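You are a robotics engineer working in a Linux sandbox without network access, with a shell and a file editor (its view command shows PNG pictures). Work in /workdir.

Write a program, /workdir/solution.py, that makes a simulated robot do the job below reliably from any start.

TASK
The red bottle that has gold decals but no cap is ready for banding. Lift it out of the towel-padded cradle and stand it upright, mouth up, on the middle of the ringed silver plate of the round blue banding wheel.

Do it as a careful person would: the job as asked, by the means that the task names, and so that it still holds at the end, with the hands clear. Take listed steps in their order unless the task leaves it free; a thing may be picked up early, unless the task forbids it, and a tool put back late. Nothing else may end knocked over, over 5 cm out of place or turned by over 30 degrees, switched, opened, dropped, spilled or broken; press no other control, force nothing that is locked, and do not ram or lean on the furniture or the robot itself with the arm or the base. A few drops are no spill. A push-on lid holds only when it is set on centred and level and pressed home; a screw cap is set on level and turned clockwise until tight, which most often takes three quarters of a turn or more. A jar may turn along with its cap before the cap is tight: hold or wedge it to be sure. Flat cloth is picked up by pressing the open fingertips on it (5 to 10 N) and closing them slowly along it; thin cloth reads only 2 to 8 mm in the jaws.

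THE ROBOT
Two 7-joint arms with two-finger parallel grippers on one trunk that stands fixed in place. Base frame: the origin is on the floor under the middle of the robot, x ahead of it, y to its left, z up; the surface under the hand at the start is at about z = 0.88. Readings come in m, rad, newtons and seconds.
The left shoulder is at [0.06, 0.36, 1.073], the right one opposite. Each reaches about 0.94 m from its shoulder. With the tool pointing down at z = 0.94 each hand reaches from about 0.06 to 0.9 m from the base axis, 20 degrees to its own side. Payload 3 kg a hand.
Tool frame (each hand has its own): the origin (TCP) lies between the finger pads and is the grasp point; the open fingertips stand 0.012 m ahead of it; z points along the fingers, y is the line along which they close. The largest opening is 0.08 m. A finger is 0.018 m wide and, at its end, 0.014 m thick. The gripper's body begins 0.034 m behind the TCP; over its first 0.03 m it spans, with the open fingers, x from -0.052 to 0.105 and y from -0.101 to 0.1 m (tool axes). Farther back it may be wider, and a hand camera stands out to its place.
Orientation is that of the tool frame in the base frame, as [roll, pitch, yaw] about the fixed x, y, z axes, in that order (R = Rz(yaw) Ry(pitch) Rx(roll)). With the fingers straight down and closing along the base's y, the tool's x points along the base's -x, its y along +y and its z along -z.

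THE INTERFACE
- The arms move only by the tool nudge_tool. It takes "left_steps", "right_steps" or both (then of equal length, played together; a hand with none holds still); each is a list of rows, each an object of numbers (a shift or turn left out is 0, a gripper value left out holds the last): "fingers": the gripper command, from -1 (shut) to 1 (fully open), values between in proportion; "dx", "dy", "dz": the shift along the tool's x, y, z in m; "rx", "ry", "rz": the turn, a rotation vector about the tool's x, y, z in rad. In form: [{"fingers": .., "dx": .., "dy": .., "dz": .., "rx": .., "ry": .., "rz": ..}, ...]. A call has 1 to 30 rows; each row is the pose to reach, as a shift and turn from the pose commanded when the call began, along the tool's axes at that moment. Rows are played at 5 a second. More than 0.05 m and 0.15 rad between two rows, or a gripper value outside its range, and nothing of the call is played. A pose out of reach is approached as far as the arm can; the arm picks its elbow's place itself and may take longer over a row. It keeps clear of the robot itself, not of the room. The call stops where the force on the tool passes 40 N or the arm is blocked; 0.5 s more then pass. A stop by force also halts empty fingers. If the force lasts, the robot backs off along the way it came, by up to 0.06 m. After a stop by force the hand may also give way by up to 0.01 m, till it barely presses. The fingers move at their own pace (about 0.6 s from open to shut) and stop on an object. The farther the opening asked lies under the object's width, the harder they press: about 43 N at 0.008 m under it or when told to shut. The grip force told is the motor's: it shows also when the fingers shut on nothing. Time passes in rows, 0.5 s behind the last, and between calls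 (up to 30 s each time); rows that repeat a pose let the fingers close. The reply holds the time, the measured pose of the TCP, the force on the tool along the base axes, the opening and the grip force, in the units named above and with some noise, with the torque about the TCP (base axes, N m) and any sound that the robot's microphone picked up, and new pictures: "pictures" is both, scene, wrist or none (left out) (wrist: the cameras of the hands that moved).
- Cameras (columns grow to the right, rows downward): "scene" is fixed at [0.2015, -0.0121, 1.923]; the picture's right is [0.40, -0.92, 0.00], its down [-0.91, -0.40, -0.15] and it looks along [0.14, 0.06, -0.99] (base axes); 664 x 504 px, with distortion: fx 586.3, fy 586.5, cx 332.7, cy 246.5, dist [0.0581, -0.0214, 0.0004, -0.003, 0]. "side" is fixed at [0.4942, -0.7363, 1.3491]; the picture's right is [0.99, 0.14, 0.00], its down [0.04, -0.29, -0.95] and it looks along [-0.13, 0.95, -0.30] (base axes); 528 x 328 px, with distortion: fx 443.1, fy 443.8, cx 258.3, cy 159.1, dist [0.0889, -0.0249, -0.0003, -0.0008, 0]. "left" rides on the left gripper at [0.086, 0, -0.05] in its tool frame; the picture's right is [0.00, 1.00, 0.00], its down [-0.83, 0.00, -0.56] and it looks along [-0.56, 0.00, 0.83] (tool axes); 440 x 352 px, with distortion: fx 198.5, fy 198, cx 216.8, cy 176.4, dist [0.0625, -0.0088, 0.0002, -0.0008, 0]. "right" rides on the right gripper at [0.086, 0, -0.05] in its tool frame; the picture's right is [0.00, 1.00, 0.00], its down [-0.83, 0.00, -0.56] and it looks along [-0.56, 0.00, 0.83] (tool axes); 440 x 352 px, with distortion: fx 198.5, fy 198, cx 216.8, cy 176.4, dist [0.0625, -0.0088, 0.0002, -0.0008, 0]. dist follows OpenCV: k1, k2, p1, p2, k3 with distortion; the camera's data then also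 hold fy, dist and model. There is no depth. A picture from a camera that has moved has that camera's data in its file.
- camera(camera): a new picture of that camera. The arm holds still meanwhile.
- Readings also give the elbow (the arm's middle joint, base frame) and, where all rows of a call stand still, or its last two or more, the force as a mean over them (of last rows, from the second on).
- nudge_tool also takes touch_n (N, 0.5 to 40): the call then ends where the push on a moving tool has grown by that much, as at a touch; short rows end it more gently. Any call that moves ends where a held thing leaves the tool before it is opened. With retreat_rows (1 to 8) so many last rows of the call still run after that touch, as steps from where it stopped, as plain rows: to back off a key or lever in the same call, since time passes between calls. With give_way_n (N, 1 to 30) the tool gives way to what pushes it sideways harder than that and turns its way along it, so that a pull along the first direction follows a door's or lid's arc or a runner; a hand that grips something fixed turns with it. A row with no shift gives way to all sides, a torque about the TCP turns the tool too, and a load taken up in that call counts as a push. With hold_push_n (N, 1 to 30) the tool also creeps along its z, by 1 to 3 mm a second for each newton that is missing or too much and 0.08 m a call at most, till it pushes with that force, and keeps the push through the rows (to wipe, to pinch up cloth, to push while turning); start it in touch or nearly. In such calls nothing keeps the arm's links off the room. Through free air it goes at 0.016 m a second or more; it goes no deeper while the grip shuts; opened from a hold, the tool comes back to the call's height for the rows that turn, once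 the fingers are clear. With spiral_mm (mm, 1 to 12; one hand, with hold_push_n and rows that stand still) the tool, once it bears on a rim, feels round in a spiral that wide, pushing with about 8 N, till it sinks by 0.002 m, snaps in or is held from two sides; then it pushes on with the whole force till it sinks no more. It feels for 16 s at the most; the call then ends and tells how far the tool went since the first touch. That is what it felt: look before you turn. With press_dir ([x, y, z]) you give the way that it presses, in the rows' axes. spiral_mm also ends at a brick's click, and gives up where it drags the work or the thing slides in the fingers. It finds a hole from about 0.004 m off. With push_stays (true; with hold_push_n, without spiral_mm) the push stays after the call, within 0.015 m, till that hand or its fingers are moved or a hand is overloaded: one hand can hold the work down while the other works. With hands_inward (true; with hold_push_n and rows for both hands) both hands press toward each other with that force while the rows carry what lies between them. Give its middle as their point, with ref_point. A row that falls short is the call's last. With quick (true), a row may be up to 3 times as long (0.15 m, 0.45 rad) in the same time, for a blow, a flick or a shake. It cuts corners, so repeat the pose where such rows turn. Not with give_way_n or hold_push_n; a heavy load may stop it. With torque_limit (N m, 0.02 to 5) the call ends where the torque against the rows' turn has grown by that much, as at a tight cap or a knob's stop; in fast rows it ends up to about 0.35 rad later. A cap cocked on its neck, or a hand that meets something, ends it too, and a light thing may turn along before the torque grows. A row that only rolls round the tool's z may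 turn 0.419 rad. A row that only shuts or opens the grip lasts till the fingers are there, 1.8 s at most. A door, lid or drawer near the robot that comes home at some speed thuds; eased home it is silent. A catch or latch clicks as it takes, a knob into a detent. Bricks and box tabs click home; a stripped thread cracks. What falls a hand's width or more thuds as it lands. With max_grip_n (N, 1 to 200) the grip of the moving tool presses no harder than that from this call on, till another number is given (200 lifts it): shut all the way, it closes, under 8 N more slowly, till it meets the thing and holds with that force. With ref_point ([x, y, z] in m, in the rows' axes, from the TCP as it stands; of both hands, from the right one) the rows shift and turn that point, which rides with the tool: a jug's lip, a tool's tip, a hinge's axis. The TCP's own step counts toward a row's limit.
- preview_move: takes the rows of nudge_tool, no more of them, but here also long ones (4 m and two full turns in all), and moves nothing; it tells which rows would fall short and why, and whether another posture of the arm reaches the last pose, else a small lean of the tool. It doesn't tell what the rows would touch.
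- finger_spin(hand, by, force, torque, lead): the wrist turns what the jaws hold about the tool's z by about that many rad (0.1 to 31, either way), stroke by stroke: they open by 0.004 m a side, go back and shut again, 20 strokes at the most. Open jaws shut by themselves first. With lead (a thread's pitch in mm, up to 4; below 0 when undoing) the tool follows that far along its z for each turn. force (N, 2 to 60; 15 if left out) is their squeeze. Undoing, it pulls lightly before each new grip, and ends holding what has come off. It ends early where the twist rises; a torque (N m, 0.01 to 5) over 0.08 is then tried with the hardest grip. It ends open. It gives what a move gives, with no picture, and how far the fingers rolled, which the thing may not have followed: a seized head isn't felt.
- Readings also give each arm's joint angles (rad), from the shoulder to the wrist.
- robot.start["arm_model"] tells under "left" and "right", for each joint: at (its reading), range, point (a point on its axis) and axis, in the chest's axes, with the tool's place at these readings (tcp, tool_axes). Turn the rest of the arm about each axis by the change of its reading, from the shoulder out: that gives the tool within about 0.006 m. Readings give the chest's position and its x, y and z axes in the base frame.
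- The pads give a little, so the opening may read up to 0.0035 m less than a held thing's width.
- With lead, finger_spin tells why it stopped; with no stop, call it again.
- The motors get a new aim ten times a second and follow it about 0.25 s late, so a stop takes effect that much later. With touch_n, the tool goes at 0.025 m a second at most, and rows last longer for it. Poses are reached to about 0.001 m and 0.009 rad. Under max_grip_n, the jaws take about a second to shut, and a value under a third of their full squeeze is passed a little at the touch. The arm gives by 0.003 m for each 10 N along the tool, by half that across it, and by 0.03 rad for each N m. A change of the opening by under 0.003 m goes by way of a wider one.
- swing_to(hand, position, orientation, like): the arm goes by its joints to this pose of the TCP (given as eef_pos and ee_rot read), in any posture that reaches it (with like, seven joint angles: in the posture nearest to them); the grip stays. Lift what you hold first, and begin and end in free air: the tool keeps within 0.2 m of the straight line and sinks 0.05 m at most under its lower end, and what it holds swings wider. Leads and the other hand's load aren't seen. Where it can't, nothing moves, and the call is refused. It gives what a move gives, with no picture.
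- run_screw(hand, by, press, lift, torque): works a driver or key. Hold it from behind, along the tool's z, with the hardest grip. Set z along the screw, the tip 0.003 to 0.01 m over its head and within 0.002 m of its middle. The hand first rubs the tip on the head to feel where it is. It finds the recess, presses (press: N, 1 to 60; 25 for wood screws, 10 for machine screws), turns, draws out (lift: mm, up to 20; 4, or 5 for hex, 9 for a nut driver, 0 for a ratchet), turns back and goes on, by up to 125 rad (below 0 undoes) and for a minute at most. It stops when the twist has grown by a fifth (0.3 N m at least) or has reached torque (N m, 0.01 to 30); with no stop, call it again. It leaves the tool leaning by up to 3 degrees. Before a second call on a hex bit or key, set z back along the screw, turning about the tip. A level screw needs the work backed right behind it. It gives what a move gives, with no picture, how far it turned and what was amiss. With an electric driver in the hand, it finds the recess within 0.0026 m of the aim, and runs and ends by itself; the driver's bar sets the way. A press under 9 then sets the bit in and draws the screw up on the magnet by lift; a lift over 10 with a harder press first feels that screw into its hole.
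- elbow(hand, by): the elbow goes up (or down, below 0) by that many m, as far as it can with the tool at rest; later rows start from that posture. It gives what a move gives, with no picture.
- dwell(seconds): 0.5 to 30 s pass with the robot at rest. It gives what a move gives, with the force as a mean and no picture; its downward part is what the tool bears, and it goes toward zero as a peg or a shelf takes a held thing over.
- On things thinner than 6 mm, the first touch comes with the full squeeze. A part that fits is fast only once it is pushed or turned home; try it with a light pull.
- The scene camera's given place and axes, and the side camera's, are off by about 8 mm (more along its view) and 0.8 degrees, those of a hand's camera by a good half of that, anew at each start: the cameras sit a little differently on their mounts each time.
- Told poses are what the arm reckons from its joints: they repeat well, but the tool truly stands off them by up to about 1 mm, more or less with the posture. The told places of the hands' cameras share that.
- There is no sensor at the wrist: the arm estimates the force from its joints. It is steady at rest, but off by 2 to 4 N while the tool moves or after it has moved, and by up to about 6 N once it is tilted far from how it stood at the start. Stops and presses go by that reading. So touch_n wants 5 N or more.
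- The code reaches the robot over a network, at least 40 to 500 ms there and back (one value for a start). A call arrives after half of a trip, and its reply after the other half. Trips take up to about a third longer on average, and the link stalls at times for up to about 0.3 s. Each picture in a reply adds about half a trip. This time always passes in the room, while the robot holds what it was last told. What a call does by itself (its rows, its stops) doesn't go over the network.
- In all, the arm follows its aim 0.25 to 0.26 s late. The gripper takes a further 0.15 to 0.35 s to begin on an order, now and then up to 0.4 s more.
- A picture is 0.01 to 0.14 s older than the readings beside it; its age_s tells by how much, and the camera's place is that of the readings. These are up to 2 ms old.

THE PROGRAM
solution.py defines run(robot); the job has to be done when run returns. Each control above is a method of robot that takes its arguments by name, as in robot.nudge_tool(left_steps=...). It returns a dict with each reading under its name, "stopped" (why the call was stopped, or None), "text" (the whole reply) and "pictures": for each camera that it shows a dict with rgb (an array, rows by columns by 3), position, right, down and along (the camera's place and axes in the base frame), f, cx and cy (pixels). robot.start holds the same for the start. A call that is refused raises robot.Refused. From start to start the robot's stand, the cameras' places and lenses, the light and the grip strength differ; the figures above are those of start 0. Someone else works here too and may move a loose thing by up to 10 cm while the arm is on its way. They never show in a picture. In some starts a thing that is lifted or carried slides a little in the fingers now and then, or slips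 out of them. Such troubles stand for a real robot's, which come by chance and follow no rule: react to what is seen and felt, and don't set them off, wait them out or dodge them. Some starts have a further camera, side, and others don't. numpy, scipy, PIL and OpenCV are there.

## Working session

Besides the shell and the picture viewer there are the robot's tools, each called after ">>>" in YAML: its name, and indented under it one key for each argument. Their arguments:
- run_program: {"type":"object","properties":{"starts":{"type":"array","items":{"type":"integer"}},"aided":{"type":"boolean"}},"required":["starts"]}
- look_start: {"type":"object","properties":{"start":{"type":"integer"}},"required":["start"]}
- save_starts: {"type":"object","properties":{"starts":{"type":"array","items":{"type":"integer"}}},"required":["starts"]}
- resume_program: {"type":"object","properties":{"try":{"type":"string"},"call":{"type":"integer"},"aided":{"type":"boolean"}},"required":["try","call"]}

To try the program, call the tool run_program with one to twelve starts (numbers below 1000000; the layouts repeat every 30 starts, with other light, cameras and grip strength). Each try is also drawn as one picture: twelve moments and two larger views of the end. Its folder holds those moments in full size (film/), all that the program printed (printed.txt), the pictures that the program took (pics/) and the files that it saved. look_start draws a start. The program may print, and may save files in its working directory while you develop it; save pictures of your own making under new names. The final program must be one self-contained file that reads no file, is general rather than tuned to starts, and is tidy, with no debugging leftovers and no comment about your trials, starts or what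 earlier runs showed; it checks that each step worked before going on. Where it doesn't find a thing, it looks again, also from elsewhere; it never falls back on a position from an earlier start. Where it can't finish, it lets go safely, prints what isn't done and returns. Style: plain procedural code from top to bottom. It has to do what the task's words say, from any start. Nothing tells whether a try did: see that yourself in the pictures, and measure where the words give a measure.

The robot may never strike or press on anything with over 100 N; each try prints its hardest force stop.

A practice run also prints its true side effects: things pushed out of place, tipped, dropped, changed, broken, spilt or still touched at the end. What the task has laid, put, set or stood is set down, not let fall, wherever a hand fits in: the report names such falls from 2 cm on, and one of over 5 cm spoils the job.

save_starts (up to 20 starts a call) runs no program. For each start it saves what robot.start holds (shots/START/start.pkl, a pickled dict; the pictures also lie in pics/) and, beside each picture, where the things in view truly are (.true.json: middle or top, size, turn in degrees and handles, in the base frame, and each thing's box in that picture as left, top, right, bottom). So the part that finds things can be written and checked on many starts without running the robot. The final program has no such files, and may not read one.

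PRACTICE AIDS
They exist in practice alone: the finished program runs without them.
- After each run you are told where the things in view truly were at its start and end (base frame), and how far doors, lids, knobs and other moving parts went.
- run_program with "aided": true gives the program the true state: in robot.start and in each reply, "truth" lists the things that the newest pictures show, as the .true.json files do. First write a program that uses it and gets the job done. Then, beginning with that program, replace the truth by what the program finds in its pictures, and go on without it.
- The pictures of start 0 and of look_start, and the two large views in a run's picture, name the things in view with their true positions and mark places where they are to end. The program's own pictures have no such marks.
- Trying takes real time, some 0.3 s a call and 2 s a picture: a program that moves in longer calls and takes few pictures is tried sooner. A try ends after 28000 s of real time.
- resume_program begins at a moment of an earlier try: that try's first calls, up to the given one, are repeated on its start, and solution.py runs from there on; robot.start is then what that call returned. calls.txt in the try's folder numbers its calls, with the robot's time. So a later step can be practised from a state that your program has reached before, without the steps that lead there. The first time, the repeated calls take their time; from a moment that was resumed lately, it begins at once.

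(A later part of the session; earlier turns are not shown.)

>>> run_program:
  starts: [0,2,3,4,5,6,7,8]
  aided: true

```text
start 0: the program ran to its end; ended at 47 s after 37 calls; force stops 0; side effects: none; picture: runs/006_start0/film.png
truly, at the start (base frame, m): decorated bottle middle [0.376, -0.107, 0.97], turned -65.0 degrees; banding wheel top [0.45, 0.25, 0.943], turned -90.0 degrees; lid middle [0.475, 0.515, 1.09], turned -90.0 degrees; seal decal middle [0.66, -0.189, 0.936], its own corners [[0.645, -0.17, 0.937], [0.641, -0.204, 0.936], [0.675, -0.208, 0.937], [0.679, -0.174, 0.937]], 100% lying open; seal decal middle [0.71, -0.188, 0.936], its own corners [[0.691, -0.174, 0.937], [0.696, -0.208, 0.936], [0.729, -0.202, 0.937], [0.724, -0.169, 0.936]], 100% lying open; seal decal middle [0.6, -0.16, 0.936], its own corners [[0.58, -0.146, 0.936], [0.586, -0.18, 0.936], [0.62, -0.174, 0.937], [0.614, -0.14, 0.936]], 100% lying open; banding wheel plate middle [0.45, 0.25, 0.938], turned to -0.0 degrees (shut 0.0, open 360.0); seal decal middle [0.548, -0.184, 0.936], its own corners [[0.525, -0.178, 0.937], [0.542, -0.207, 0.936], [0.571, -0.19, 0.937], [0.554, -0.161, 0.936]], 100% lying open; seal decal middle [0.602, -0.105, 0.936], its own corners [[0.59, -0.085, 0.937], [0.581, -0.117, 0.937], [0.614, -0.126, 0.936], [0.623, -0.093, 0.936]], 100% lying open; pink tub middle [0.59, -0.178, 0.906], turned -101.0 degrees; white tray liner middle [0.628, -0.078, 0.937], its own corners [[0.484, 0.057, 0.945], [0.484, -0.213, 0.946], [0.773, -0.213, 0.936], [0.773, 0.057, 0.936]], 100% lying open; lid middle [0.585, 0.575, 1.083], turned -90.0 degrees; decal tray middle [0.641, -0.078, 0.938], turned -90.0 degrees; drinking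 flask middle [0.475, 0.515, 0.989], turned -90.0 degrees; name decal sheet middle [0.702, -0.055, 0.937], its own corners [[0.631, 0.047, 0.937], [0.638, -0.162, 0.937], [0.773, -0.158, 0.937], [0.766, 0.052, 0.936]], 100% lying open; band decal middle [0.547, -0.06, 0.936], its own corners [[0.527, 0.027, 0.937], [0.531, -0.149, 0.937], [0.567, -0.148, 0.937], [0.563, 0.028, 0.937]], 100% lying open
truly, at the end (base frame, m): decorated bottle middle [0.451, 0.251, 1.045], turned -29.0 degrees; banding wheel top [0.45, 0.25, 0.943], turned -90.0 degrees; banding wheel plate middle [0.45, 0.25, 0.938], turned to -0.1 degrees (shut 0.0, open 360.0); banding wheel middle [0.45, 0.25, 0.9], turned -90.0 degrees; lid middle [0.475, 0.515, 1.09], turned -90.0 degrees; large rubber squeegee middle [0.449, 0.099, 0.883], turned -76.0 degrees; bottle swab middle [0.456, 0.399, 0.886], turned 15.0 degrees; lid middle [0.585, 0.575, 1.083], turned -90.0 degrees; drinking flask middle [0.475, 0.515, 0.989], turned -90.0 degrees; wipe sachet middle [0.519, 0.456, 0.882]; lid middle [0.68, 0.59, 1.083], turned -50.0 degrees; water bottle middle [0.585, 0.575, 0.984], turned -90.0 degrees; name decal middle [0.595, -0.01, 0.936], its own corners [[0.576, -0.054, 0.936], [0.608, -0.056, 0.937], [0.614, 0.034, 0.936], [0.582, 0.036, 0.936]], 100% lying open; band decal middle [0.547, -0.06, 0.936], its own corners [[0.527, 0.027, 0.937], [0.531, -0.149, 0.937], [0.567, -0.148, 0.937], [0.563, 0.028, 0.937]], 100% lying open; blue towel middle [0.305, -0.097, 0.914], its own corners [[0.353, -0.034, 0.905], [0.355, -0.162, 0.914], [0.352, -0.155, 0.923], [0.345, -0.025, 0.911]], 51% lying open; sponge middle [0.34, 0.6, 0.896]
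truly, parts that move: banding wheel plate turns from 0 (shut) to 360 (open) degrees: -0 at the start, -0.1 to 0.2 on the way, -0.1 at the end

start 2: the program ran to its end; ended at 53 s after 37 calls; force stops 0; side effects: none; picture: runs/006_start2/film.png
truly, at the start (base frame, m): decorated bottle middle [0.476, -0.107, 0.97], turned -65.0 degrees; banding wheel top [0.55, 0.25, 0.943], turned -90.0 degrees; lid middle [0.575, 0.515, 1.09], turned -90.0 degrees; lid middle [0.685, 0.575, 1.083], turned -90.0 degrees; seal decal middle [0.648, -0.184, 0.936], its own corners [[0.625, -0.178, 0.937], [0.642, -0.207, 0.936], [0.671, -0.19, 0.937], [0.654, -0.161, 0.936]], 100% lying open; band decal middle [0.647, -0.06, 0.936], its own corners [[0.627, 0.027, 0.937], [0.631, -0.149, 0.937], [0.667, -0.148, 0.937], [0.663, 0.028, 0.937]], 100% lying open; seal decal middle [0.702, -0.105, 0.936], its own corners [[0.69, -0.085, 0.937], [0.681, -0.118, 0.937], [0.714, -0.126, 0.936], [0.723, -0.093, 0.936]], 100% lying open; seal decal middle [0.7, -0.16, 0.936], its own corners [[0.68, -0.146, 0.936], [0.686, -0.18, 0.936], [0.72, -0.174, 0.937], [0.714, -0.14, 0.936]], 100% lying open; white tray liner middle [0.728, -0.078, 0.937], its own corners [[0.584, 0.057, 0.945], [0.584, -0.213, 0.946], [0.873, -0.213, 0.936], [0.873, 0.057, 0.936]], 100% lying open; drinking flask middle [0.575, 0.515, 0.989], turned -90.0 degrees; decal tray middle [0.741, -0.078, 0.938], turned -90.0 degrees; name decal middle [0.695, -0.01, 0.936], its own corners [[0.676, -0.054, 0.936], [0.708, -0.056, 0.937], [0.714, 0.034, 0.936], [0.682, 0.036, 0.936]], 100% lying open; pink tub middle [0.69, -0.178, 0.906], turned -101.0 degrees; seal decal middle [0.76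, -0.189, 0.936], its own corners [[0.745, -0.17, 0.937], [0.741, -0.204, 0.936], [0.775, -0.208, 0.937], [0.779, -0.174, 0.937]], 100% lying open; grey tub middle [0.726, -0.034, 0.906], turned -90.0 degrees; banding wheel plate middle [0.55, 0.25, 0.938], turned to -0.0 degrees (shut 0.0, open 360.0)
truly, at the end (base frame, m): decorated bottle middle [0.551, 0.25, 1.045], turned -30.0 degrees; banding wheel top [0.55, 0.25, 0.943], turned -90.0 degrees; banding wheel plate middle [0.55, 0.25, 0.938], turned to 0.1 degrees (shut 0.0, open 360.0); banding wheel middle [0.55, 0.25, 0.9], turned -90.0 degrees; lid middle [0.575, 0.515, 1.09], turned -90.0 degrees; large rubber squeegee middle [0.549, 0.099, 0.883], turned -76.0 degrees; bottle swab middle [0.556, 0.399, 0.886], turned 15.0 degrees; drinking flask middle [0.575, 0.515, 0.989], turned -90.0 degrees; wipe sachet middle [0.619, 0.456, 0.882]; lid middle [0.78, 0.59, 1.083], turned -50.0 degrees; water bottle middle [0.685, 0.575, 0.984], turned -90.0 degrees; name decal middle [0.695, -0.01, 0.936], its own corners [[0.676, -0.054, 0.936], [0.708, -0.056, 0.937], [0.714, 0.034, 0.936], [0.682, 0.036, 0.936]], 100% lying open; blue towel middle [0.405, -0.097, 0.914], its own corners [[0.453, -0.034, 0.905], [0.455, -0.162, 0.914], [0.452, -0.155, 0.923], [0.445, -0.025, 0.911]], 51% lying open; band decal middle [0.647, -0.06, 0.936], its own corners [[0.627, 0.027, 0.937], [0.631, -0.149, 0.937], [0.667, -0.148, 0.937], [0.663, 0.028, 0.937]], 100% lying open; water bottle middle [0.78, 0.59, 0.984], turned -50.0 degrees; grey tub middle [0.726, -0.034, 0.906], turned -90.0 degrees
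truly, parts that move: banding wheel plate turns from 0 (shut) to 360 (open) degrees: -0 at the start, -0 to 0.4 on the way, 0.1 at the end

start 3: the program ran to its end; ended at 55 s after 37 calls; force stops 0; side effects: none; picture: runs/006_start3/film.png
truly, at the start (base frame, m): decorated bottle middle [0.376, -0.107, 0.97], turned -65.0 degrees; banding wheel top [0.45, 0.25, 0.943], turned -90.0 degrees; lid middle [0.475, 0.515, 1.09], turned -90.0 degrees; lid middle [0.585, 0.575, 1.083], turned -90.0 degrees; lid middle [0.68, 0.59, 1.083], turned -50.0 degrees; drinking flask middle [0.475, 0.515, 0.989], turned -90.0 degrees; seal decal middle [0.6, -0.16, 0.936], its own corners [[0.58, -0.146, 0.936], [0.586, -0.18, 0.936], [0.62, -0.174, 0.937], [0.614, -0.14, 0.936]], 100% lying open; seal decal middle [0.602, -0.105, 0.936], its own corners [[0.59, -0.085, 0.937], [0.581, -0.117, 0.937], [0.614, -0.126, 0.936], [0.623, -0.093, 0.936]], 100% lying open; seal decal middle [0.548, -0.184, 0.936], its own corners [[0.525, -0.178, 0.937], [0.542, -0.207, 0.936], [0.571, -0.19, 0.937], [0.554, -0.161, 0.936]], 100% lying open; water bottle middle [0.585, 0.575, 0.984], turned -90.0 degrees; white tray liner middle [0.628, -0.078, 0.937], its own corners [[0.484, 0.057, 0.945], [0.484, -0.213, 0.946], [0.773, -0.213, 0.936], [0.773, 0.057, 0.936]], 100% lying open; band decal middle [0.547, -0.06, 0.936], its own corners [[0.527, 0.027, 0.937], [0.531, -0.149, 0.937], [0.567, -0.148, 0.937], [0.563, 0.028, 0.937]], 100% lying open; decal tray middle [0.641, -0.078, 0.938], turned -90.0 degrees; seal decal middle [0.66, -0.189, 0.936], its own corners [[0.645, -0.17, 0.937], [0.641, -0.204, 0.936], [0.675, -0.208, 0.937], [0.679, -0.174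, 0.937]], 100% lying open; name decal middle [0.595, -0.01, 0.936], its own corners [[0.576, -0.054, 0.936], [0.608, -0.056, 0.937], [0.614, 0.034, 0.936], [0.582, 0.036, 0.936]], 100% lying open; pink tub middle [0.59, -0.178, 0.906], turned -101.0 degrees
truly, at the end (base frame, m): decorated bottle middle [0.451, 0.249, 1.045], turned -29.0 degrees; banding wheel top [0.45, 0.25, 0.943], turned -91.0 degrees; banding wheel plate middle [0.45, 0.25, 0.938], turned to -1.4 degrees (shut 0.0, open 360.0); banding wheel middle [0.45, 0.25, 0.9], turned -90.0 degrees; lid middle [0.475, 0.515, 1.09], turned -90.0 degrees; large rubber squeegee middle [0.449, 0.099, 0.883], turned -76.0 degrees; bottle swab middle [0.456, 0.399, 0.886], turned 15.0 degrees; lid middle [0.585, 0.575, 1.083], turned -90.0 degrees; drinking flask middle [0.475, 0.515, 0.989], turned -90.0 degrees; wipe sachet middle [0.519, 0.456, 0.882]; lid middle [0.68, 0.59, 1.083], turned -50.0 degrees; name decal middle [0.595, -0.01, 0.936], its own corners [[0.576, -0.054, 0.936], [0.608, -0.056, 0.937], [0.614, 0.034, 0.936], [0.582, 0.036, 0.936]], 100% lying open; water bottle middle [0.585, 0.575, 0.984], turned -90.0 degrees; band decal middle [0.547, -0.06, 0.936], its own corners [[0.527, 0.027, 0.937], [0.531, -0.149, 0.937], [0.567, -0.148, 0.937], [0.563, 0.028, 0.937]], 100% lying open; blue towel middle [0.305, -0.097, 0.914], its own corners [[0.353, -0.034, 0.905], [0.355, -0.162, 0.914], [0.352, -0.155, 0.923], [0.345, -0.025, 0.911]], 51% lying open; sponge middle [0.34, 0.6, 0.896]
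truly, parts that move: banding wheel plate turns from 0 (shut) to 360 (open) degrees: -0 at the start, -1.4 to -0 on the way, -1.4 at the end

start 4: the program ran to its end; ended at 47 s after 37 calls; force stops 0; side effects: none; picture: runs/006_start4/film.png
truly, at the start (base frame, m): decorated bottle middle [0.426, -0.107, 0.97], turned -65.0 degrees; banding wheel top [0.5, 0.25, 0.943], turned -90.0 degrees; banding wheel plate middle [0.5, 0.25, 0.938], turned to -0.0 degrees (shut 0.0, open 360.0); lid middle [0.525, 0.515, 1.09], turned -90.0 degrees; banding wheel middle [0.5, 0.25, 0.9], turned -90.0 degrees; band decal middle [0.597, -0.06, 0.936], its own corners [[0.577, 0.028, 0.937], [0.581, -0.148, 0.937], [0.617, -0.147, 0.937], [0.613, 0.028, 0.937]], 100% lying open; seal decal middle [0.598, -0.184, 0.936], its own corners [[0.575, -0.178, 0.937], [0.592, -0.207, 0.936], [0.621, -0.19, 0.937], [0.604, -0.161, 0.936]], 100% lying open; drinking flask middle [0.525, 0.515, 0.989], turned -90.0 degrees; blue towel middle [0.355, -0.097, 0.914], its own corners [[0.403, -0.033, 0.905], [0.405, -0.162, 0.914], [0.402, -0.154, 0.923], [0.395, -0.025, 0.911]], 51% lying open; bottle swab middle [0.506, 0.399, 0.886], turned 15.0 degrees; seal decal middle [0.652, -0.105, 0.936], its own corners [[0.64, -0.084, 0.937], [0.631, -0.117, 0.937], [0.664, -0.126, 0.936], [0.673, -0.093, 0.936]], 100% lying open; large rubber squeegee middle [0.499, 0.099, 0.883], turned -76.0 degrees; name decal middle [0.645, -0.01, 0.936], its own corners [[0.626, -0.054, 0.936], [0.658, -0.056, 0.937], [0.664, 0.034, 0.936], [0.632, 0.036, 0.936]], 100% lying open; seal decal middle [0.65, -0.16, 0.936], its own corners [[0.63, -0.146, 0.936], [0.636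, -0.18, 0.936], [0.67, -0.174, 0.937], [0.664, -0.14, 0.936]], 100% lying open; white tray liner middle [0.678, -0.078, 0.937], its own corners [[0.534, 0.057, 0.945], [0.534, -0.213, 0.946], [0.823, -0.213, 0.936], [0.823, 0.057, 0.936]], 100% lying open; pink tub middle [0.64, -0.177, 0.906], turned -101.0 degrees
truly, at the end (base frame, m): decorated bottle middle [0.502, 0.25, 1.045], turned -30.0 degrees; banding wheel top [0.5, 0.25, 0.943], turned -93.0 degrees; banding wheel plate middle [0.5, 0.25, 0.938], turned to -2.7 degrees (shut 0.0, open 360.0); banding wheel middle [0.5, 0.25, 0.9], turned -90.0 degrees; lid middle [0.525, 0.515, 1.09], turned -90.0 degrees; large rubber squeegee middle [0.499, 0.099, 0.883], turned -76.0 degrees; bottle swab middle [0.506, 0.399, 0.886], turned 15.0 degrees; drinking flask middle [0.525, 0.515, 0.989], turned -90.0 degrees; wipe sachet middle [0.569, 0.456, 0.882]; lid middle [0.73, 0.59, 1.083], turned -50.0 degrees; water bottle middle [0.635, 0.575, 0.984], turned -90.0 degrees; name decal middle [0.645, -0.01, 0.936], its own corners [[0.626, -0.054, 0.936], [0.658, -0.056, 0.937], [0.664, 0.034, 0.936], [0.632, 0.036, 0.936]], 100% lying open; blue towel middle [0.355, -0.097, 0.914], its own corners [[0.403, -0.034, 0.905], [0.405, -0.162, 0.914], [0.402, -0.155, 0.923], [0.395, -0.025, 0.911]], 51% lying open; band decal middle [0.597, -0.06, 0.936], its own corners [[0.577, 0.028, 0.937], [0.581, -0.148, 0.937], [0.617, -0.147, 0.937], [0.613, 0.028, 0.937]], 100% lying open; water bottle middle [0.73, 0.59, 0.984], turned -50.0 degrees; grey tub middle [0.676, -0.034, 0.906], turned -90.0 degrees
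truly, parts that move: banding wheel plate turns from 0 (shut) to 360 (open) degrees: -0 at the start, -2.8 to -0 on the way, -2.7 at the end

start 5: the program ran to its end; ended at 45 s after 37 calls; force stops 0; side effects: none; picture: runs/006_start5/film.png
truly, at the start (base frame, m): decorated bottle middle [0.476, -0.107, 0.97], turned -65.0 degrees; banding wheel top [0.55, 0.25, 0.943], turned -90.0 degrees; lid middle [0.575, 0.515, 1.09], turned -90.0 degrees; drinking flask middle [0.575, 0.515, 0.989], turned -90.0 degrees; banding wheel plate middle [0.55, 0.25, 0.938], turned to -0.0 degrees (shut 0.0, open 360.0); lid middle [0.685, 0.575, 1.083], turned -90.0 degrees; banding wheel middle [0.55, 0.25, 0.9], turned -90.0 degrees; bottle swab middle [0.556, 0.399, 0.886], turned 15.0 degrees; wipe sachet middle [0.619, 0.456, 0.882]; seal decal middle [0.648, -0.184, 0.936], its own corners [[0.625, -0.178, 0.937], [0.642, -0.207, 0.936], [0.671, -0.19, 0.937], [0.654, -0.161, 0.936]], 100% lying open; water bottle middle [0.685, 0.575, 0.984], turned -90.0 degrees; seal decal middle [0.7, -0.16, 0.936], its own corners [[0.68, -0.146, 0.936], [0.686, -0.18, 0.936], [0.72, -0.174, 0.937], [0.714, -0.14, 0.936]], 100% lying open; band decal middle [0.647, -0.06, 0.936], its own corners [[0.627, 0.027, 0.937], [0.631, -0.149, 0.937], [0.667, -0.148, 0.937], [0.663, 0.028, 0.937]], 100% lying open; band decal sheet middle [0.565, -0.339, 0.923], its own corners [[0.449, -0.233, 0.922], [0.433, -0.422, 0.923], [0.682, -0.444, 0.923], [0.698, -0.255, 0.923]], 100% lying open; sponge middle [0.44, 0.6, 0.896]; seal decal middle [0.702, -0.105, 0.936], its own corners [[0.69, -0.085, 0.937], [0.681, -0.118, 0.937], [0.714, -0.126, 0.936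], [0.723, -0.093, 0.936]], 100% lying open
truly, at the end (base frame, m): decorated bottle middle [0.549, 0.249, 1.045], turned -28.0 degrees; banding wheel top [0.55, 0.25, 0.943], turned -90.0 degrees; banding wheel plate middle [0.55, 0.25, 0.938], turned to 0.2 degrees (shut 0.0, open 360.0); banding wheel middle [0.55, 0.25, 0.9], turned -90.0 degrees; lid middle [0.575, 0.515, 1.09], turned -90.0 degrees; large rubber squeegee middle [0.549, 0.099, 0.883], turned -76.0 degrees; bottle swab middle [0.556, 0.399, 0.886], turned 15.0 degrees; lid middle [0.685, 0.575, 1.083], turned -90.0 degrees; drinking flask middle [0.575, 0.515, 0.989], turned -90.0 degrees; wipe sachet middle [0.619, 0.456, 0.882]; lid middle [0.78, 0.59, 1.083], turned -50.0 degrees; water bottle middle [0.685, 0.575, 0.984], turned -90.0 degrees; name decal middle [0.695, -0.01, 0.936], its own corners [[0.676, -0.054, 0.936], [0.708, -0.056, 0.937], [0.714, 0.034, 0.936], [0.682, 0.036, 0.936]], 100% lying open; blue towel middle [0.405, -0.097, 0.914], its own corners [[0.453, -0.034, 0.905], [0.455, -0.162, 0.914], [0.452, -0.155, 0.923], [0.445, -0.025, 0.911]], 51% lying open; band decal middle [0.647, -0.06, 0.936], its own corners [[0.627, 0.027, 0.937], [0.631, -0.149, 0.937], [0.667, -0.148, 0.937], [0.663, 0.028, 0.937]], 100% lying open; sponge middle [0.44, 0.6, 0.896]
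truly, parts that move: banding wheel plate turns from 0 (shut) to 360 (open) degrees: -0 at the start, -0 to 0.7 on the way, 0.2 at the end

start 6: the program ran to its end; ended at 56 s after 37 calls; force stops 0; side effects: none; picture: runs/006_start6/film.png
truly, at the start (base frame, m): decorated bottle middle [0.376, -0.107, 0.97], turned -65.0 degrees; banding wheel top [0.45, 0.25, 0.943], turned -90.0 degrees; lid middle [0.475, 0.515, 1.09], turned -90.0 degrees; lid middle [0.585, 0.575, 1.083], turned -90.0 degrees; drinking flask middle [0.475, 0.515, 0.989], turned -90.0 degrees; lid middle [0.68, 0.59, 1.083], turned -50.0 degrees; seal decal middle [0.548, -0.184, 0.936], its own corners [[0.525, -0.178, 0.937], [0.542, -0.207, 0.936], [0.571, -0.19, 0.937], [0.554, -0.161, 0.936]], 100% lying open; seal decal middle [0.6, -0.16, 0.936], its own corners [[0.58, -0.146, 0.936], [0.586, -0.18, 0.936], [0.62, -0.174, 0.937], [0.614, -0.14, 0.936]], 100% lying open; water bottle middle [0.585, 0.575, 0.984], turned -90.0 degrees; seal decal middle [0.602, -0.105, 0.936], its own corners [[0.59, -0.085, 0.937], [0.581, -0.117, 0.937], [0.614, -0.126, 0.936], [0.623, -0.093, 0.936]], 100% lying open; band decal middle [0.547, -0.06, 0.936], its own corners [[0.527, 0.027, 0.937], [0.531, -0.149, 0.937], [0.567, -0.148, 0.937], [0.563, 0.028, 0.937]], 100% lying open; white tray liner middle [0.628, -0.078, 0.937], its own corners [[0.484, 0.057, 0.945], [0.484, -0.213, 0.946], [0.773, -0.213, 0.936], [0.773, 0.057, 0.936]], 100% lying open; banding wheel plate middle [0.45, 0.25, 0.938], turned to -0.0 degrees (shut 0.0, open 360.0); bottle swab middle [0.456, 0.399, 0.886], turned 15.0 degrees; decal tray middle [0.641, -0.078, 0.938], turned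 -90.0 degrees; seal decal middle [0.66, -0.189, 0.936], its own corners [[0.645, -0.17, 0.937], [0.641, -0.204, 0.936], [0.675, -0.208, 0.937], [0.679, -0.174, 0.937]], 100% lying open
truly, at the end (base frame, m): decorated bottle middle [0.451, 0.249, 1.045], turned -30.0 degrees; banding wheel top [0.45, 0.25, 0.943], turned -90.0 degrees; banding wheel plate middle [0.45, 0.25, 0.938], turned to -0.0 degrees (shut 0.0, open 360.0); banding wheel middle [0.45, 0.25, 0.9], turned -90.0 degrees; lid middle [0.475, 0.515, 1.09], turned -90.0 degrees; large rubber squeegee middle [0.449, 0.099, 0.883], turned -76.0 degrees; bottle swab middle [0.456, 0.399, 0.886], turned 15.0 degrees; drinking flask middle [0.475, 0.515, 0.989], turned -90.0 degrees; wipe sachet middle [0.519, 0.456, 0.882]; water bottle middle [0.585, 0.575, 0.984], turned -90.0 degrees; name decal middle [0.595, -0.01, 0.936], its own corners [[0.576, -0.054, 0.936], [0.608, -0.056, 0.937], [0.614, 0.034, 0.936], [0.582, 0.036, 0.936]], 100% lying open; band decal middle [0.547, -0.06, 0.936], its own corners [[0.527, 0.027, 0.937], [0.531, -0.149, 0.937], [0.567, -0.148, 0.937], [0.563, 0.028, 0.937]], 100% lying open; blue towel middle [0.305, -0.097, 0.914], its own corners [[0.353, -0.034, 0.905], [0.355, -0.162, 0.914], [0.352, -0.155, 0.923], [0.345, -0.025, 0.911]], 51% lying open; grey tub middle [0.626, -0.034, 0.906], turned -90.0 degrees; water bottle middle [0.68, 0.59, 0.984], turned -50.0 degrees; soak tray middle [0.765, 0.235, 0.907], turned -88.0 degrees
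truly, parts that move: banding wheel plate turns from 0 (shut) to 360 (open) degrees: -0 at the start, -0.2 to -0 on the way, -0 at the end

start 7: the program ran to its end; ended at 50 s after 37 calls; force stops 0; side effects: none; picture: runs/006_start7/film.png
truly, at the start (base frame, m): decorated bottle middle [0.426, -0.107, 0.97], turned -65.0 degrees; banding wheel top [0.5, 0.25, 0.943], turned -90.0 degrees; lid middle [0.525, 0.515, 1.09], turned -90.0 degrees; seal decal middle [0.598, -0.184, 0.936], its own corners [[0.575, -0.178, 0.937], [0.592, -0.207, 0.936], [0.621, -0.19, 0.937], [0.604, -0.161, 0.936]], 100% lying open; band decal middle [0.597, -0.06, 0.936], its own corners [[0.577, 0.027, 0.937], [0.581, -0.149, 0.937], [0.617, -0.148, 0.937], [0.613, 0.028, 0.937]], 100% lying open; seal decal middle [0.65, -0.16, 0.936], its own corners [[0.63, -0.146, 0.936], [0.636, -0.18, 0.936], [0.67, -0.174, 0.937], [0.664, -0.14, 0.936]], 100% lying open; seal decal middle [0.652, -0.105, 0.936], its own corners [[0.64, -0.085, 0.937], [0.631, -0.118, 0.937], [0.664, -0.126, 0.936], [0.673, -0.093, 0.936]], 100% lying open; lid middle [0.635, 0.575, 1.083], turned -90.0 degrees; banding wheel plate middle [0.5, 0.25, 0.938], turned to -0.0 degrees (shut 0.0, open 360.0); white tray liner middle [0.678, -0.078, 0.937], its own corners [[0.534, 0.057, 0.945], [0.534, -0.213, 0.946], [0.823, -0.213, 0.936], [0.823, 0.057, 0.936]], 100% lying open; pink tub middle [0.64, -0.178, 0.906], turned -101.0 degrees; decal tray middle [0.691, -0.078, 0.938], turned -90.0 degrees; name decal middle [0.645, -0.01, 0.936], its own corners [[0.626, -0.054, 0.936], [0.658, -0.056, 0.937], [0.664, 0.034, 0.936], [0.632, 0.036, 0.936]], 100% lying open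; seal decal middle [0.71, -0.189, 0.936], its own corners [[0.695, -0.17, 0.937], [0.691, -0.204, 0.936], [0.725, -0.208, 0.937], [0.729, -0.174, 0.937]], 100% lying open; drinking flask middle [0.525, 0.515, 0.989], turned -90.0 degrees; grey tub middle [0.676, -0.034, 0.906], turned -90.0 degrees
truly, at the end (base frame, m): decorated bottle middle [0.5, 0.249, 1.045], turned -70.0 degrees; banding wheel top [0.5, 0.25, 0.943], turned -129.0 degrees; banding wheel plate middle [0.5, 0.25, 0.938], turned to -38.5 degrees (shut 0.0, open 360.0); banding wheel middle [0.5, 0.25, 0.9], turned -90.0 degrees; lid middle [0.525, 0.515, 1.09], turned -90.0 degrees; large rubber squeegee middle [0.499, 0.099, 0.883], turned -76.0 degrees; bottle swab middle [0.506, 0.399, 0.886], turned 15.0 degrees; drinking flask middle [0.525, 0.515, 0.989], turned -90.0 degrees; wipe sachet middle [0.569, 0.456, 0.882]; lid middle [0.73, 0.59, 1.083], turned -50.0 degrees; water bottle middle [0.635, 0.575, 0.984], turned -90.0 degrees; name decal middle [0.645, -0.01, 0.936], its own corners [[0.626, -0.054, 0.936], [0.658, -0.056, 0.937], [0.664, 0.034, 0.936], [0.632, 0.036, 0.936]], 100% lying open; blue towel middle [0.355, -0.097, 0.914], its own corners [[0.403, -0.034, 0.905], [0.405, -0.162, 0.914], [0.402, -0.155, 0.923], [0.395, -0.025, 0.911]], 51% lying open; band decal middle [0.597, -0.06, 0.936], its own corners [[0.577, 0.027, 0.937], [0.581, -0.149, 0.937], [0.617, -0.148, 0.937], [0.613, 0.028, 0.937]], 100% lying open; sponge middle [0.39, 0.6, 0.896]; water bottle middle [0.73, 0.59, 0.984], turned -50.0 degrees
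truly, parts that move: banding wheel plate turns from 0 (shut) to 360 (open) degrees: -0 at the start, -38.5 to 0.1 on the way, -38.5 at the end

start 8: the program ran to its end; ended at 50 s after 37 calls; force stops 0; side effects: none; picture: runs/006_start8/film.png
truly, at the start (base frame, m): decorated bottle middle [0.476, -0.107, 0.97], turned -65.0 degrees; banding wheel top [0.55, 0.25, 0.943], turned -90.0 degrees; banding wheel plate middle [0.55, 0.25, 0.938], turned to -0.0 degrees (shut 0.0, open 360.0); lid middle [0.575, 0.515, 1.09], turned -90.0 degrees; banding wheel middle [0.55, 0.25, 0.9], turned -90.0 degrees; large rubber squeegee middle [0.549, 0.099, 0.883], turned -76.0 degrees; drinking flask middle [0.575, 0.515, 0.989], turned -90.0 degrees; bottle swab middle [0.556, 0.399, 0.886], turned 15.0 degrees; blue towel middle [0.405, -0.097, 0.914], its own corners [[0.453, -0.033, 0.905], [0.455, -0.162, 0.914], [0.452, -0.154, 0.923], [0.445, -0.025, 0.911]], 51% lying open; lid middle [0.685, 0.575, 1.083], turned -90.0 degrees; seal decal middle [0.648, -0.184, 0.936], its own corners [[0.625, -0.178, 0.937], [0.642, -0.207, 0.936], [0.671, -0.19, 0.937], [0.654, -0.161, 0.936]], 100% lying open; band decal middle [0.647, -0.06, 0.936], its own corners [[0.627, 0.028, 0.937], [0.631, -0.148, 0.937], [0.667, -0.147, 0.937], [0.663, 0.028, 0.937]], 100% lying open; wipe sachet middle [0.619, 0.456, 0.882]; small rubber squeegee middle [0.427, -0.227, 0.883], turned -180.0 degrees; name decal middle [0.695, -0.01, 0.936], its own corners [[0.676, -0.054, 0.936], [0.708, -0.056, 0.937], [0.714, 0.034, 0.936], [0.682, 0.036, 0.936]], 100% lying open; seal decal middle [0.7, -0.16, 0.936], its own corners [[0.68, -0.146, 0.936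], [0.686, -0.18, 0.936], [0.72, -0.174, 0.937], [0.714, -0.14, 0.936]], 100% lying open
truly, at the end (base frame, m): decorated bottle middle [0.549, 0.249, 1.045], turned -41.0 degrees; banding wheel top [0.55, 0.25, 0.943], turned -102.0 degrees; banding wheel plate middle [0.55, 0.25, 0.938], turned to -12.1 degrees (shut 0.0, open 360.0); banding wheel middle [0.55, 0.25, 0.9], turned -90.0 degrees; lid middle [0.575, 0.515, 1.09], turned -90.0 degrees; large rubber squeegee middle [0.549, 0.099, 0.883], turned -76.0 degrees; bottle swab middle [0.556, 0.399, 0.886], turned 15.0 degrees; lid middle [0.685, 0.575, 1.083], turned -90.0 degrees; drinking flask middle [0.575, 0.515, 0.989], turned -90.0 degrees; wipe sachet middle [0.619, 0.456, 0.882]; lid middle [0.78, 0.59, 1.083], turned -50.0 degrees; water bottle middle [0.685, 0.575, 0.984], turned -90.0 degrees; name decal middle [0.695, -0.01, 0.936], its own corners [[0.676, -0.054, 0.936], [0.708, -0.056, 0.937], [0.714, 0.034, 0.936], [0.682, 0.036, 0.936]], 100% lying open; blue towel middle [0.405, -0.097, 0.914], its own corners [[0.453, -0.034, 0.905], [0.455, -0.162, 0.914], [0.452, -0.155, 0.923], [0.445, -0.025, 0.911]], 51% lying open; band decal middle [0.647, -0.06, 0.936], its own corners [[0.627, 0.028, 0.937], [0.631, -0.148, 0.937], [0.667, -0.147, 0.937], [0.663, 0.028, 0.937]], 100% lying open; sponge middle [0.44, 0.6, 0.896]
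truly, parts that move: banding wheel plate turns from 0 (shut) to 360 (open) degrees: -0 at the start, -12.1 to 0.1 on the way, -12.1 at the end
```

```bash
cd /workdir; for s in 0 2 3 4 5 6 7 8; do echo "== $s"; grep -E "^(in|shut|lift|up|over|down|open)" runs/006_start$s/log.txt | awk 'NR!=3&&NR!=4&&NR!=6' | sed -E 's/wh \[[^]]*\]//; s/c \[[^]]*\]//; s/stopped in row.*/STOP/; s/None//; s/ +/ /g'| cut -c1-140; done
```

```text
== 0
in 21.4 w 0.08 g 0.0 F [0.5, 1.8, 0.3] M [-0.05, 0.25, 0.19] rel [0.0223 0.0001 0.0053] tilt 73 
shut 22.9 w 0.0762 g 42.4 F [1.3, 1.7, 0.4] M [-0.17, 0.2, -0.07] rel [0.0219 0.0003 0.005 ] tilt 73 
lift 27.3 w 0.0762 g 42.5 F [-0.2, 0.7, -5.4] M [0.19, 0.13, -0.03] rel [ 0.0218 -0.0001 0.0055] tilt 73 
up 31.7 w 0.0762 g 42.8 F [1.4, 1.3, -4.4] M [-0.04, 0.1, -0.31] rel [0.0221 0. 0.0051] tilt 0 
over 38.0 w 0.0762 g 43.1 F [1.3, 1.2, -4.1] M [0.16, 0.06, -0.2] rel [0.0214 0.0003 0.0047] tilt 0 
down 42.1 w 0.0762 g 43.3 F [2.2, 2.6, -3.9] M [0.28, -0.09, -0.35] rel [0.0219 0.0003 0.0057] tilt 0 STOP
down 43.3 w 0.0762 g 42.4 F [1.8, 2.5, -4.4] M [0.3, -0.05, -0.4] rel [0.0217 0.0003 0.0057] tilt 0 
open 44.7 w 0.08 g 0.1 F [1.9, 2.7, -0.1] M [0.12, 0.12, -0.32] rel [ 0.0207 -0.0007 0.0055] tilt 0 
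== 2
in 23.0 w 0.0799 g 0.0 F [-1.5, 0.2, 1.9] M [-0.2, -0.17, 0.08] rel [ 0.0216 -0.0001 0.0051] tilt 73 
shut 24.9 w 0.0763 g 30.1 F [-1.5, 0.2, 1.6] M [-0.13, -0.06, 0.04] rel [0.0217 0.0001 0.0052] tilt 73 
lift 29.7 w 0.0763 g 29.9 F [0.7, 0.0, -4.1] M [-0.11, 0.16, -0.09] rel [0.0214 0.0006 0.0053] tilt 73 
up 34.1 w 0.0763 g 30.0 F [2.0, -0.1, 2.7] M [-0.15, 0.57, -0.24] rel [0.0219 0.0002 0.0053] tilt 1 
over 41.0 w 0.0763 g 30.1 F [0.1, 1.5, 3.1] M [-0.3, 0.73, -0.28] rel [ 0.0219 -0.0007 0.0052] tilt 1 
down 46.0 w 0.0763 g 30.0 F [0.4, -0.2, 3.2] M [-0.21, 0.77, -0.04] rel [0.0221 0.0006 0.0056] tilt 0 STOP
down 47.5 w 0.0763 g 29.7 F [0.5, -0.6, 2.7] M [-0.29, 0.8, 0.01] rel [0.022 0.0005 0.0055] tilt 1 
open 49.3 w 0.0799 g 0.0 F [0.9, 0.4, 6.4] M [-0.26, 0.67, -0.14] rel [0.0207 0.0005 0.0054] tilt 0 
== 3
in 24.5 w 0.0801 g 0.0 F [-0.5, 0.4, 0.4] M [-0.22, -0.25, 0.31] rel [ 0.0216 -0. 0.005 ] tilt 73 
shut 26.4 w 0.0763 g 38.8 F [-0.4, 0.2, -0.3] M [-0.07, -0.24, 0.2] rel [0.0217 0. 0.005 ] tilt 73 
lift 31.4 w 0.0763 g 38.7 F [0.5, -0.8, -5.3] M [-0.05, -0.11, 0.24] rel [ 0.0219 -0.0003 0.0056] tilt 73 
up 35.9 w 0.0763 g 39.5 F [-0.1, -1.7, -6.7] M [-0.3, -0.63, 0.5] rel [0.0216 0.0001 0.0051] tilt 0 
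over 42.9 w 0.0763 g 39.2 F [-1.2, -1.7, -4.7] M [-0.37, -0.36, 0.48] rel [0.0215 0.0004 0.006 ] tilt 0 
down 48.1 w 0.0763 g 38.9 F [-0.8, -1.4, -4.5] M [-0.27, -0.32, 0.55] rel [0.022 0. 0.0058] tilt 0 STOP
down 49.5 w 0.0763 g 39.2 F [-0.5, -1.2, -5.2] M [-0.26, -0.32, 0.53] rel [ 0.0219 -0.0001 0.0055] tilt 0 
open 51.4 w 0.0801 g 0.0 F [-0.3, -1.4, -0.7] M [-0.11, -0.33, 0.47] rel [0.0208 0.0001 0.006 ] tilt 0 
== 4
in 20.2 w 0.08 g 0.1 F [-0.7, -0.4, 0.7] M [0.18, -0.23, -0.11] rel [0.0213 0.0004 0.0052] tilt 73 
shut 22.0 w 0.0765 g 21.2 F [-1.0, -0.2, 1.1] M [-0.06, -0.08, -0.24] rel [0.0216 0.0004 0.0053] tilt 73 
lift 26.3 w 0.0762 g 20.4 F [0.3, -0.3, -5.8] M [0.0, 0.15, -0.41] rel [0.0241 0.0002 0.0056] tilt 72 
up 30.5 w 0.076 g 20.0 F [-0.7, -5.3, -3.5] M [0.26, -0.14, 0.11] rel [0.0243 0. 0.0065] tilt 1 
over 36.7 w 0.076 g 20.1 F [-1.4, -5.7, -5.0] M [0.03, -0.37, 0.26] rel [0.0246 0.0006 0.0062] tilt 1 
down 41.4 w 0.076 g 20.5 F [-1.5, -3.8, -2.1] M [0.26, 0.0, 0.08] rel [0.0245 0.0001 0.0064] tilt 1 STOP
down 42.6 w 0.076 g 20.6 F [-1.2, -3.7, -3.3] M [0.13, -0.07, 0.04] rel [ 0.0244 -0.0003 0.0066] tilt 1 
open 44.2 w 0.08 g 0.1 F [-0.9, -3.9, -0.6] M [0.14, -0.11, -0.09] rel [ 0.0232 -0.0003 0.0066] tilt 0 
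== 5
in 19.3 w 0.08 g 0.0 F [1.4, -0.9, -0.9] M [-0.02, 0.02, 0.15] rel [ 0.0225 -0.0004 0.0052] tilt 73 
shut 21.0 w 0.0762 g 37.3 F [0.2, -1.1, 0.4] M [-0.03, 0.06, -0.09] rel [ 0.0224 -0.0004 0.0053] tilt 73 
lift 25.2 w 0.0762 g 36.0 F [1.3, -0.3, -5.2] M [-0.04, 0.23, -0.1] rel [ 0.0228 -0.0006 0.0054] tilt 73 
up 29.6 w 0.076 g 36.9 F [2.6, -4.0, -6.6] M [-0.07, 0.01, 0.52] rel [ 0.0225 -0. 0.0055] tilt 1 
over 35.6 w 0.076 g 36.2 F [1.5, -5.0, -7.4] M [-0.2, -0.04, 0.85] rel [0.0228 0.0001 0.005 ] tilt 1 
down 39.9 w 0.076 g 37.0 F [2.8, -3.8, -4.9] M [-0.14, -0.11, 0.67] rel [0.0223 0.0003 0.0041] tilt 1 STOP
down 41.1 w 0.076 g 36.9 F [2.3, -4.7, -3.5] M [-0.14, 0.04, 0.75] rel [0.0225 0.0004 0.0046] tilt 1 
open 42.5 w 0.08 g 0.0 F [2.3, -3.6, -3.8] M [-0.11, -0.04, 0.68] rel [0.0215 0.0012 0.0044] tilt 0 
== 6
in 24.3 w 0.08 g 0.1 F [0.3, -0.6, 0.0] M [0.1, 0.05, 0.07] rel [ 0.0218 -0.0002 0.0057] tilt 73 
shut 25.8 w 0.0762 g 38.2 F [-0.6, 0.3, 0.4] M [0.05, 0.0, -0.06] rel [0.0219 0. 0.0054] tilt 73 
lift 31.0 w 0.0755 g 35.0 F [-1.3, -0.8, -5.8] M [0.19, -0.07, 0.0] rel [ 0.0274 -0.0002 0.0061] tilt 73 
up 35.7 w 0.0755 g 35.0 F [1.3, 1.8, -3.9] M [0.09, 0.14, 0.02] rel [0.026 0.0002 0.0059] tilt 1 
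over 42.9 w 0.0755 g 35.2 F [0.9, 0.1, -4.0] M [0.11, -0.03, 0.13] rel [0.0267 0.0007 0.0057] tilt 0 
down 48.6 w 0.0755 g 35.2 F [0.5, 1.1, -3.5] M [0.05, 0.01, 0.05] rel [0.0274 0.0003 0.0061] tilt 0 STOP
down 50.0 w 0.0755 g 35.4 F [0.7, 0.4, -2.8] M [0.02, 0.23, 0.12] rel [0.0271 0.0005 0.0056] tilt 0 
open 52.2 w 0.08 g 0.1 F [-0.4, 1.1, 0.7] M [0.07, 0.13, -0.04] rel [0.0261 0.0005 0.0056] tilt 0 
== 7
in 21.8 w 0.08 g 0.0 F [-0.6, -0.1, -0.3] M [-0.03, -0.16, 0.12] rel [0.0217 0.0005 0.0053] tilt 73 
shut 23.4 w 0.0762 g 36.5 F [-0.3, 0.3, 0.0] M [-0.12, -0.21, 0.09] rel [0.0219 0.0003 0.0053] tilt 73 
lift 27.9 w 0.0762 g 35.9 F [1.5, -2.1, -5.2] M [0.28, -0.06, 0.15] rel [ 0.0222 -0.0006 0.0053] tilt 73 
up 32.2 w 0.0762 g 36.2 F [-1.8, 0.9, -4.6] M [-0.08, -0.34, 0.09] rel [ 0.0225 -0.0004 0.0059] tilt 0 
over 38.6 w 0.0762 g 36.2 F [-2.0, -0.5, -5.5] M [-0.08, -0.56, 0.39] rel [ 0.0217 -0.0002 0.0059] tilt 0 
down 43.3 w 0.0762 g 35.9 F [-1.5, 1.1, -3.6] M [-0.13, -0.46, 0.3] rel [ 0.0227 -0.0003 0.0061] tilt 0 STOP
down 44.6 w 0.0762 g 36.2 F [-1.6, 1.0, -4.4] M [-0.13, -0.4, 0.28] rel [ 0.0226 -0.0004 0.0061] tilt 0 
open 46.2 w 0.08 g 0.0 F [-1.5, 0.3, -0.7] M [-0.01, -0.36, 0.3] rel [0.0226 0.0014 0.0059] tilt 0 
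== 8
in 22.1 w 0.08 g 0.0 F [0.0, -0.2, 1.7] M [0.08, 0.11, -0.05] rel [0.0221 0.0001 0.0046] tilt 73 
shut 23.7 w 0.0764 g 30.8 F [0.4, -0.8, 2.3] M [0.18, 0.17, -0.02] rel [ 0.0223 -0.0011 0.0044] tilt 73 
lift 28.6 w 0.0764 g 30.9 F [0.7, -0.4, -6.1] M [0.15, 0.23, 0.0] rel [ 0.0217 -0.0005 0.0048] tilt 73 
up 33.0 w 0.0764 g 31.1 F [1.6, 0.6, -2.7] M [-0.3, 0.34, -0.06] rel [ 0.0218 -0.0009 0.0049] tilt 1 
over 39.4 w 0.0764 g 31.4 F [0.8, 1.7, -4.6] M [-0.27, 0.24, -0.22] rel [ 0.0215 -0.0005 0.0054] tilt 1 
down 43.9 w 0.0764 g 30.9 F [1.8, 1.6, -2.6] M [-0.15, 0.22, -0.19] rel [ 0.0208 -0.0011 0.0044] tilt 0 STOP
down 45.2 w 0.0764 g 31.3 F [1.1, 1.5, -3.5] M [-0.21, 0.3, -0.22] rel [ 0.0208 -0.0011 0.0044] tilt 0 
open 46.8 w 0.08 g 0.0 F [0.7, -0.8, 0.1] M [-0.15, 0.38, -0.02] rel [0.0207 0.0008 0.0042] tilt 0 
```

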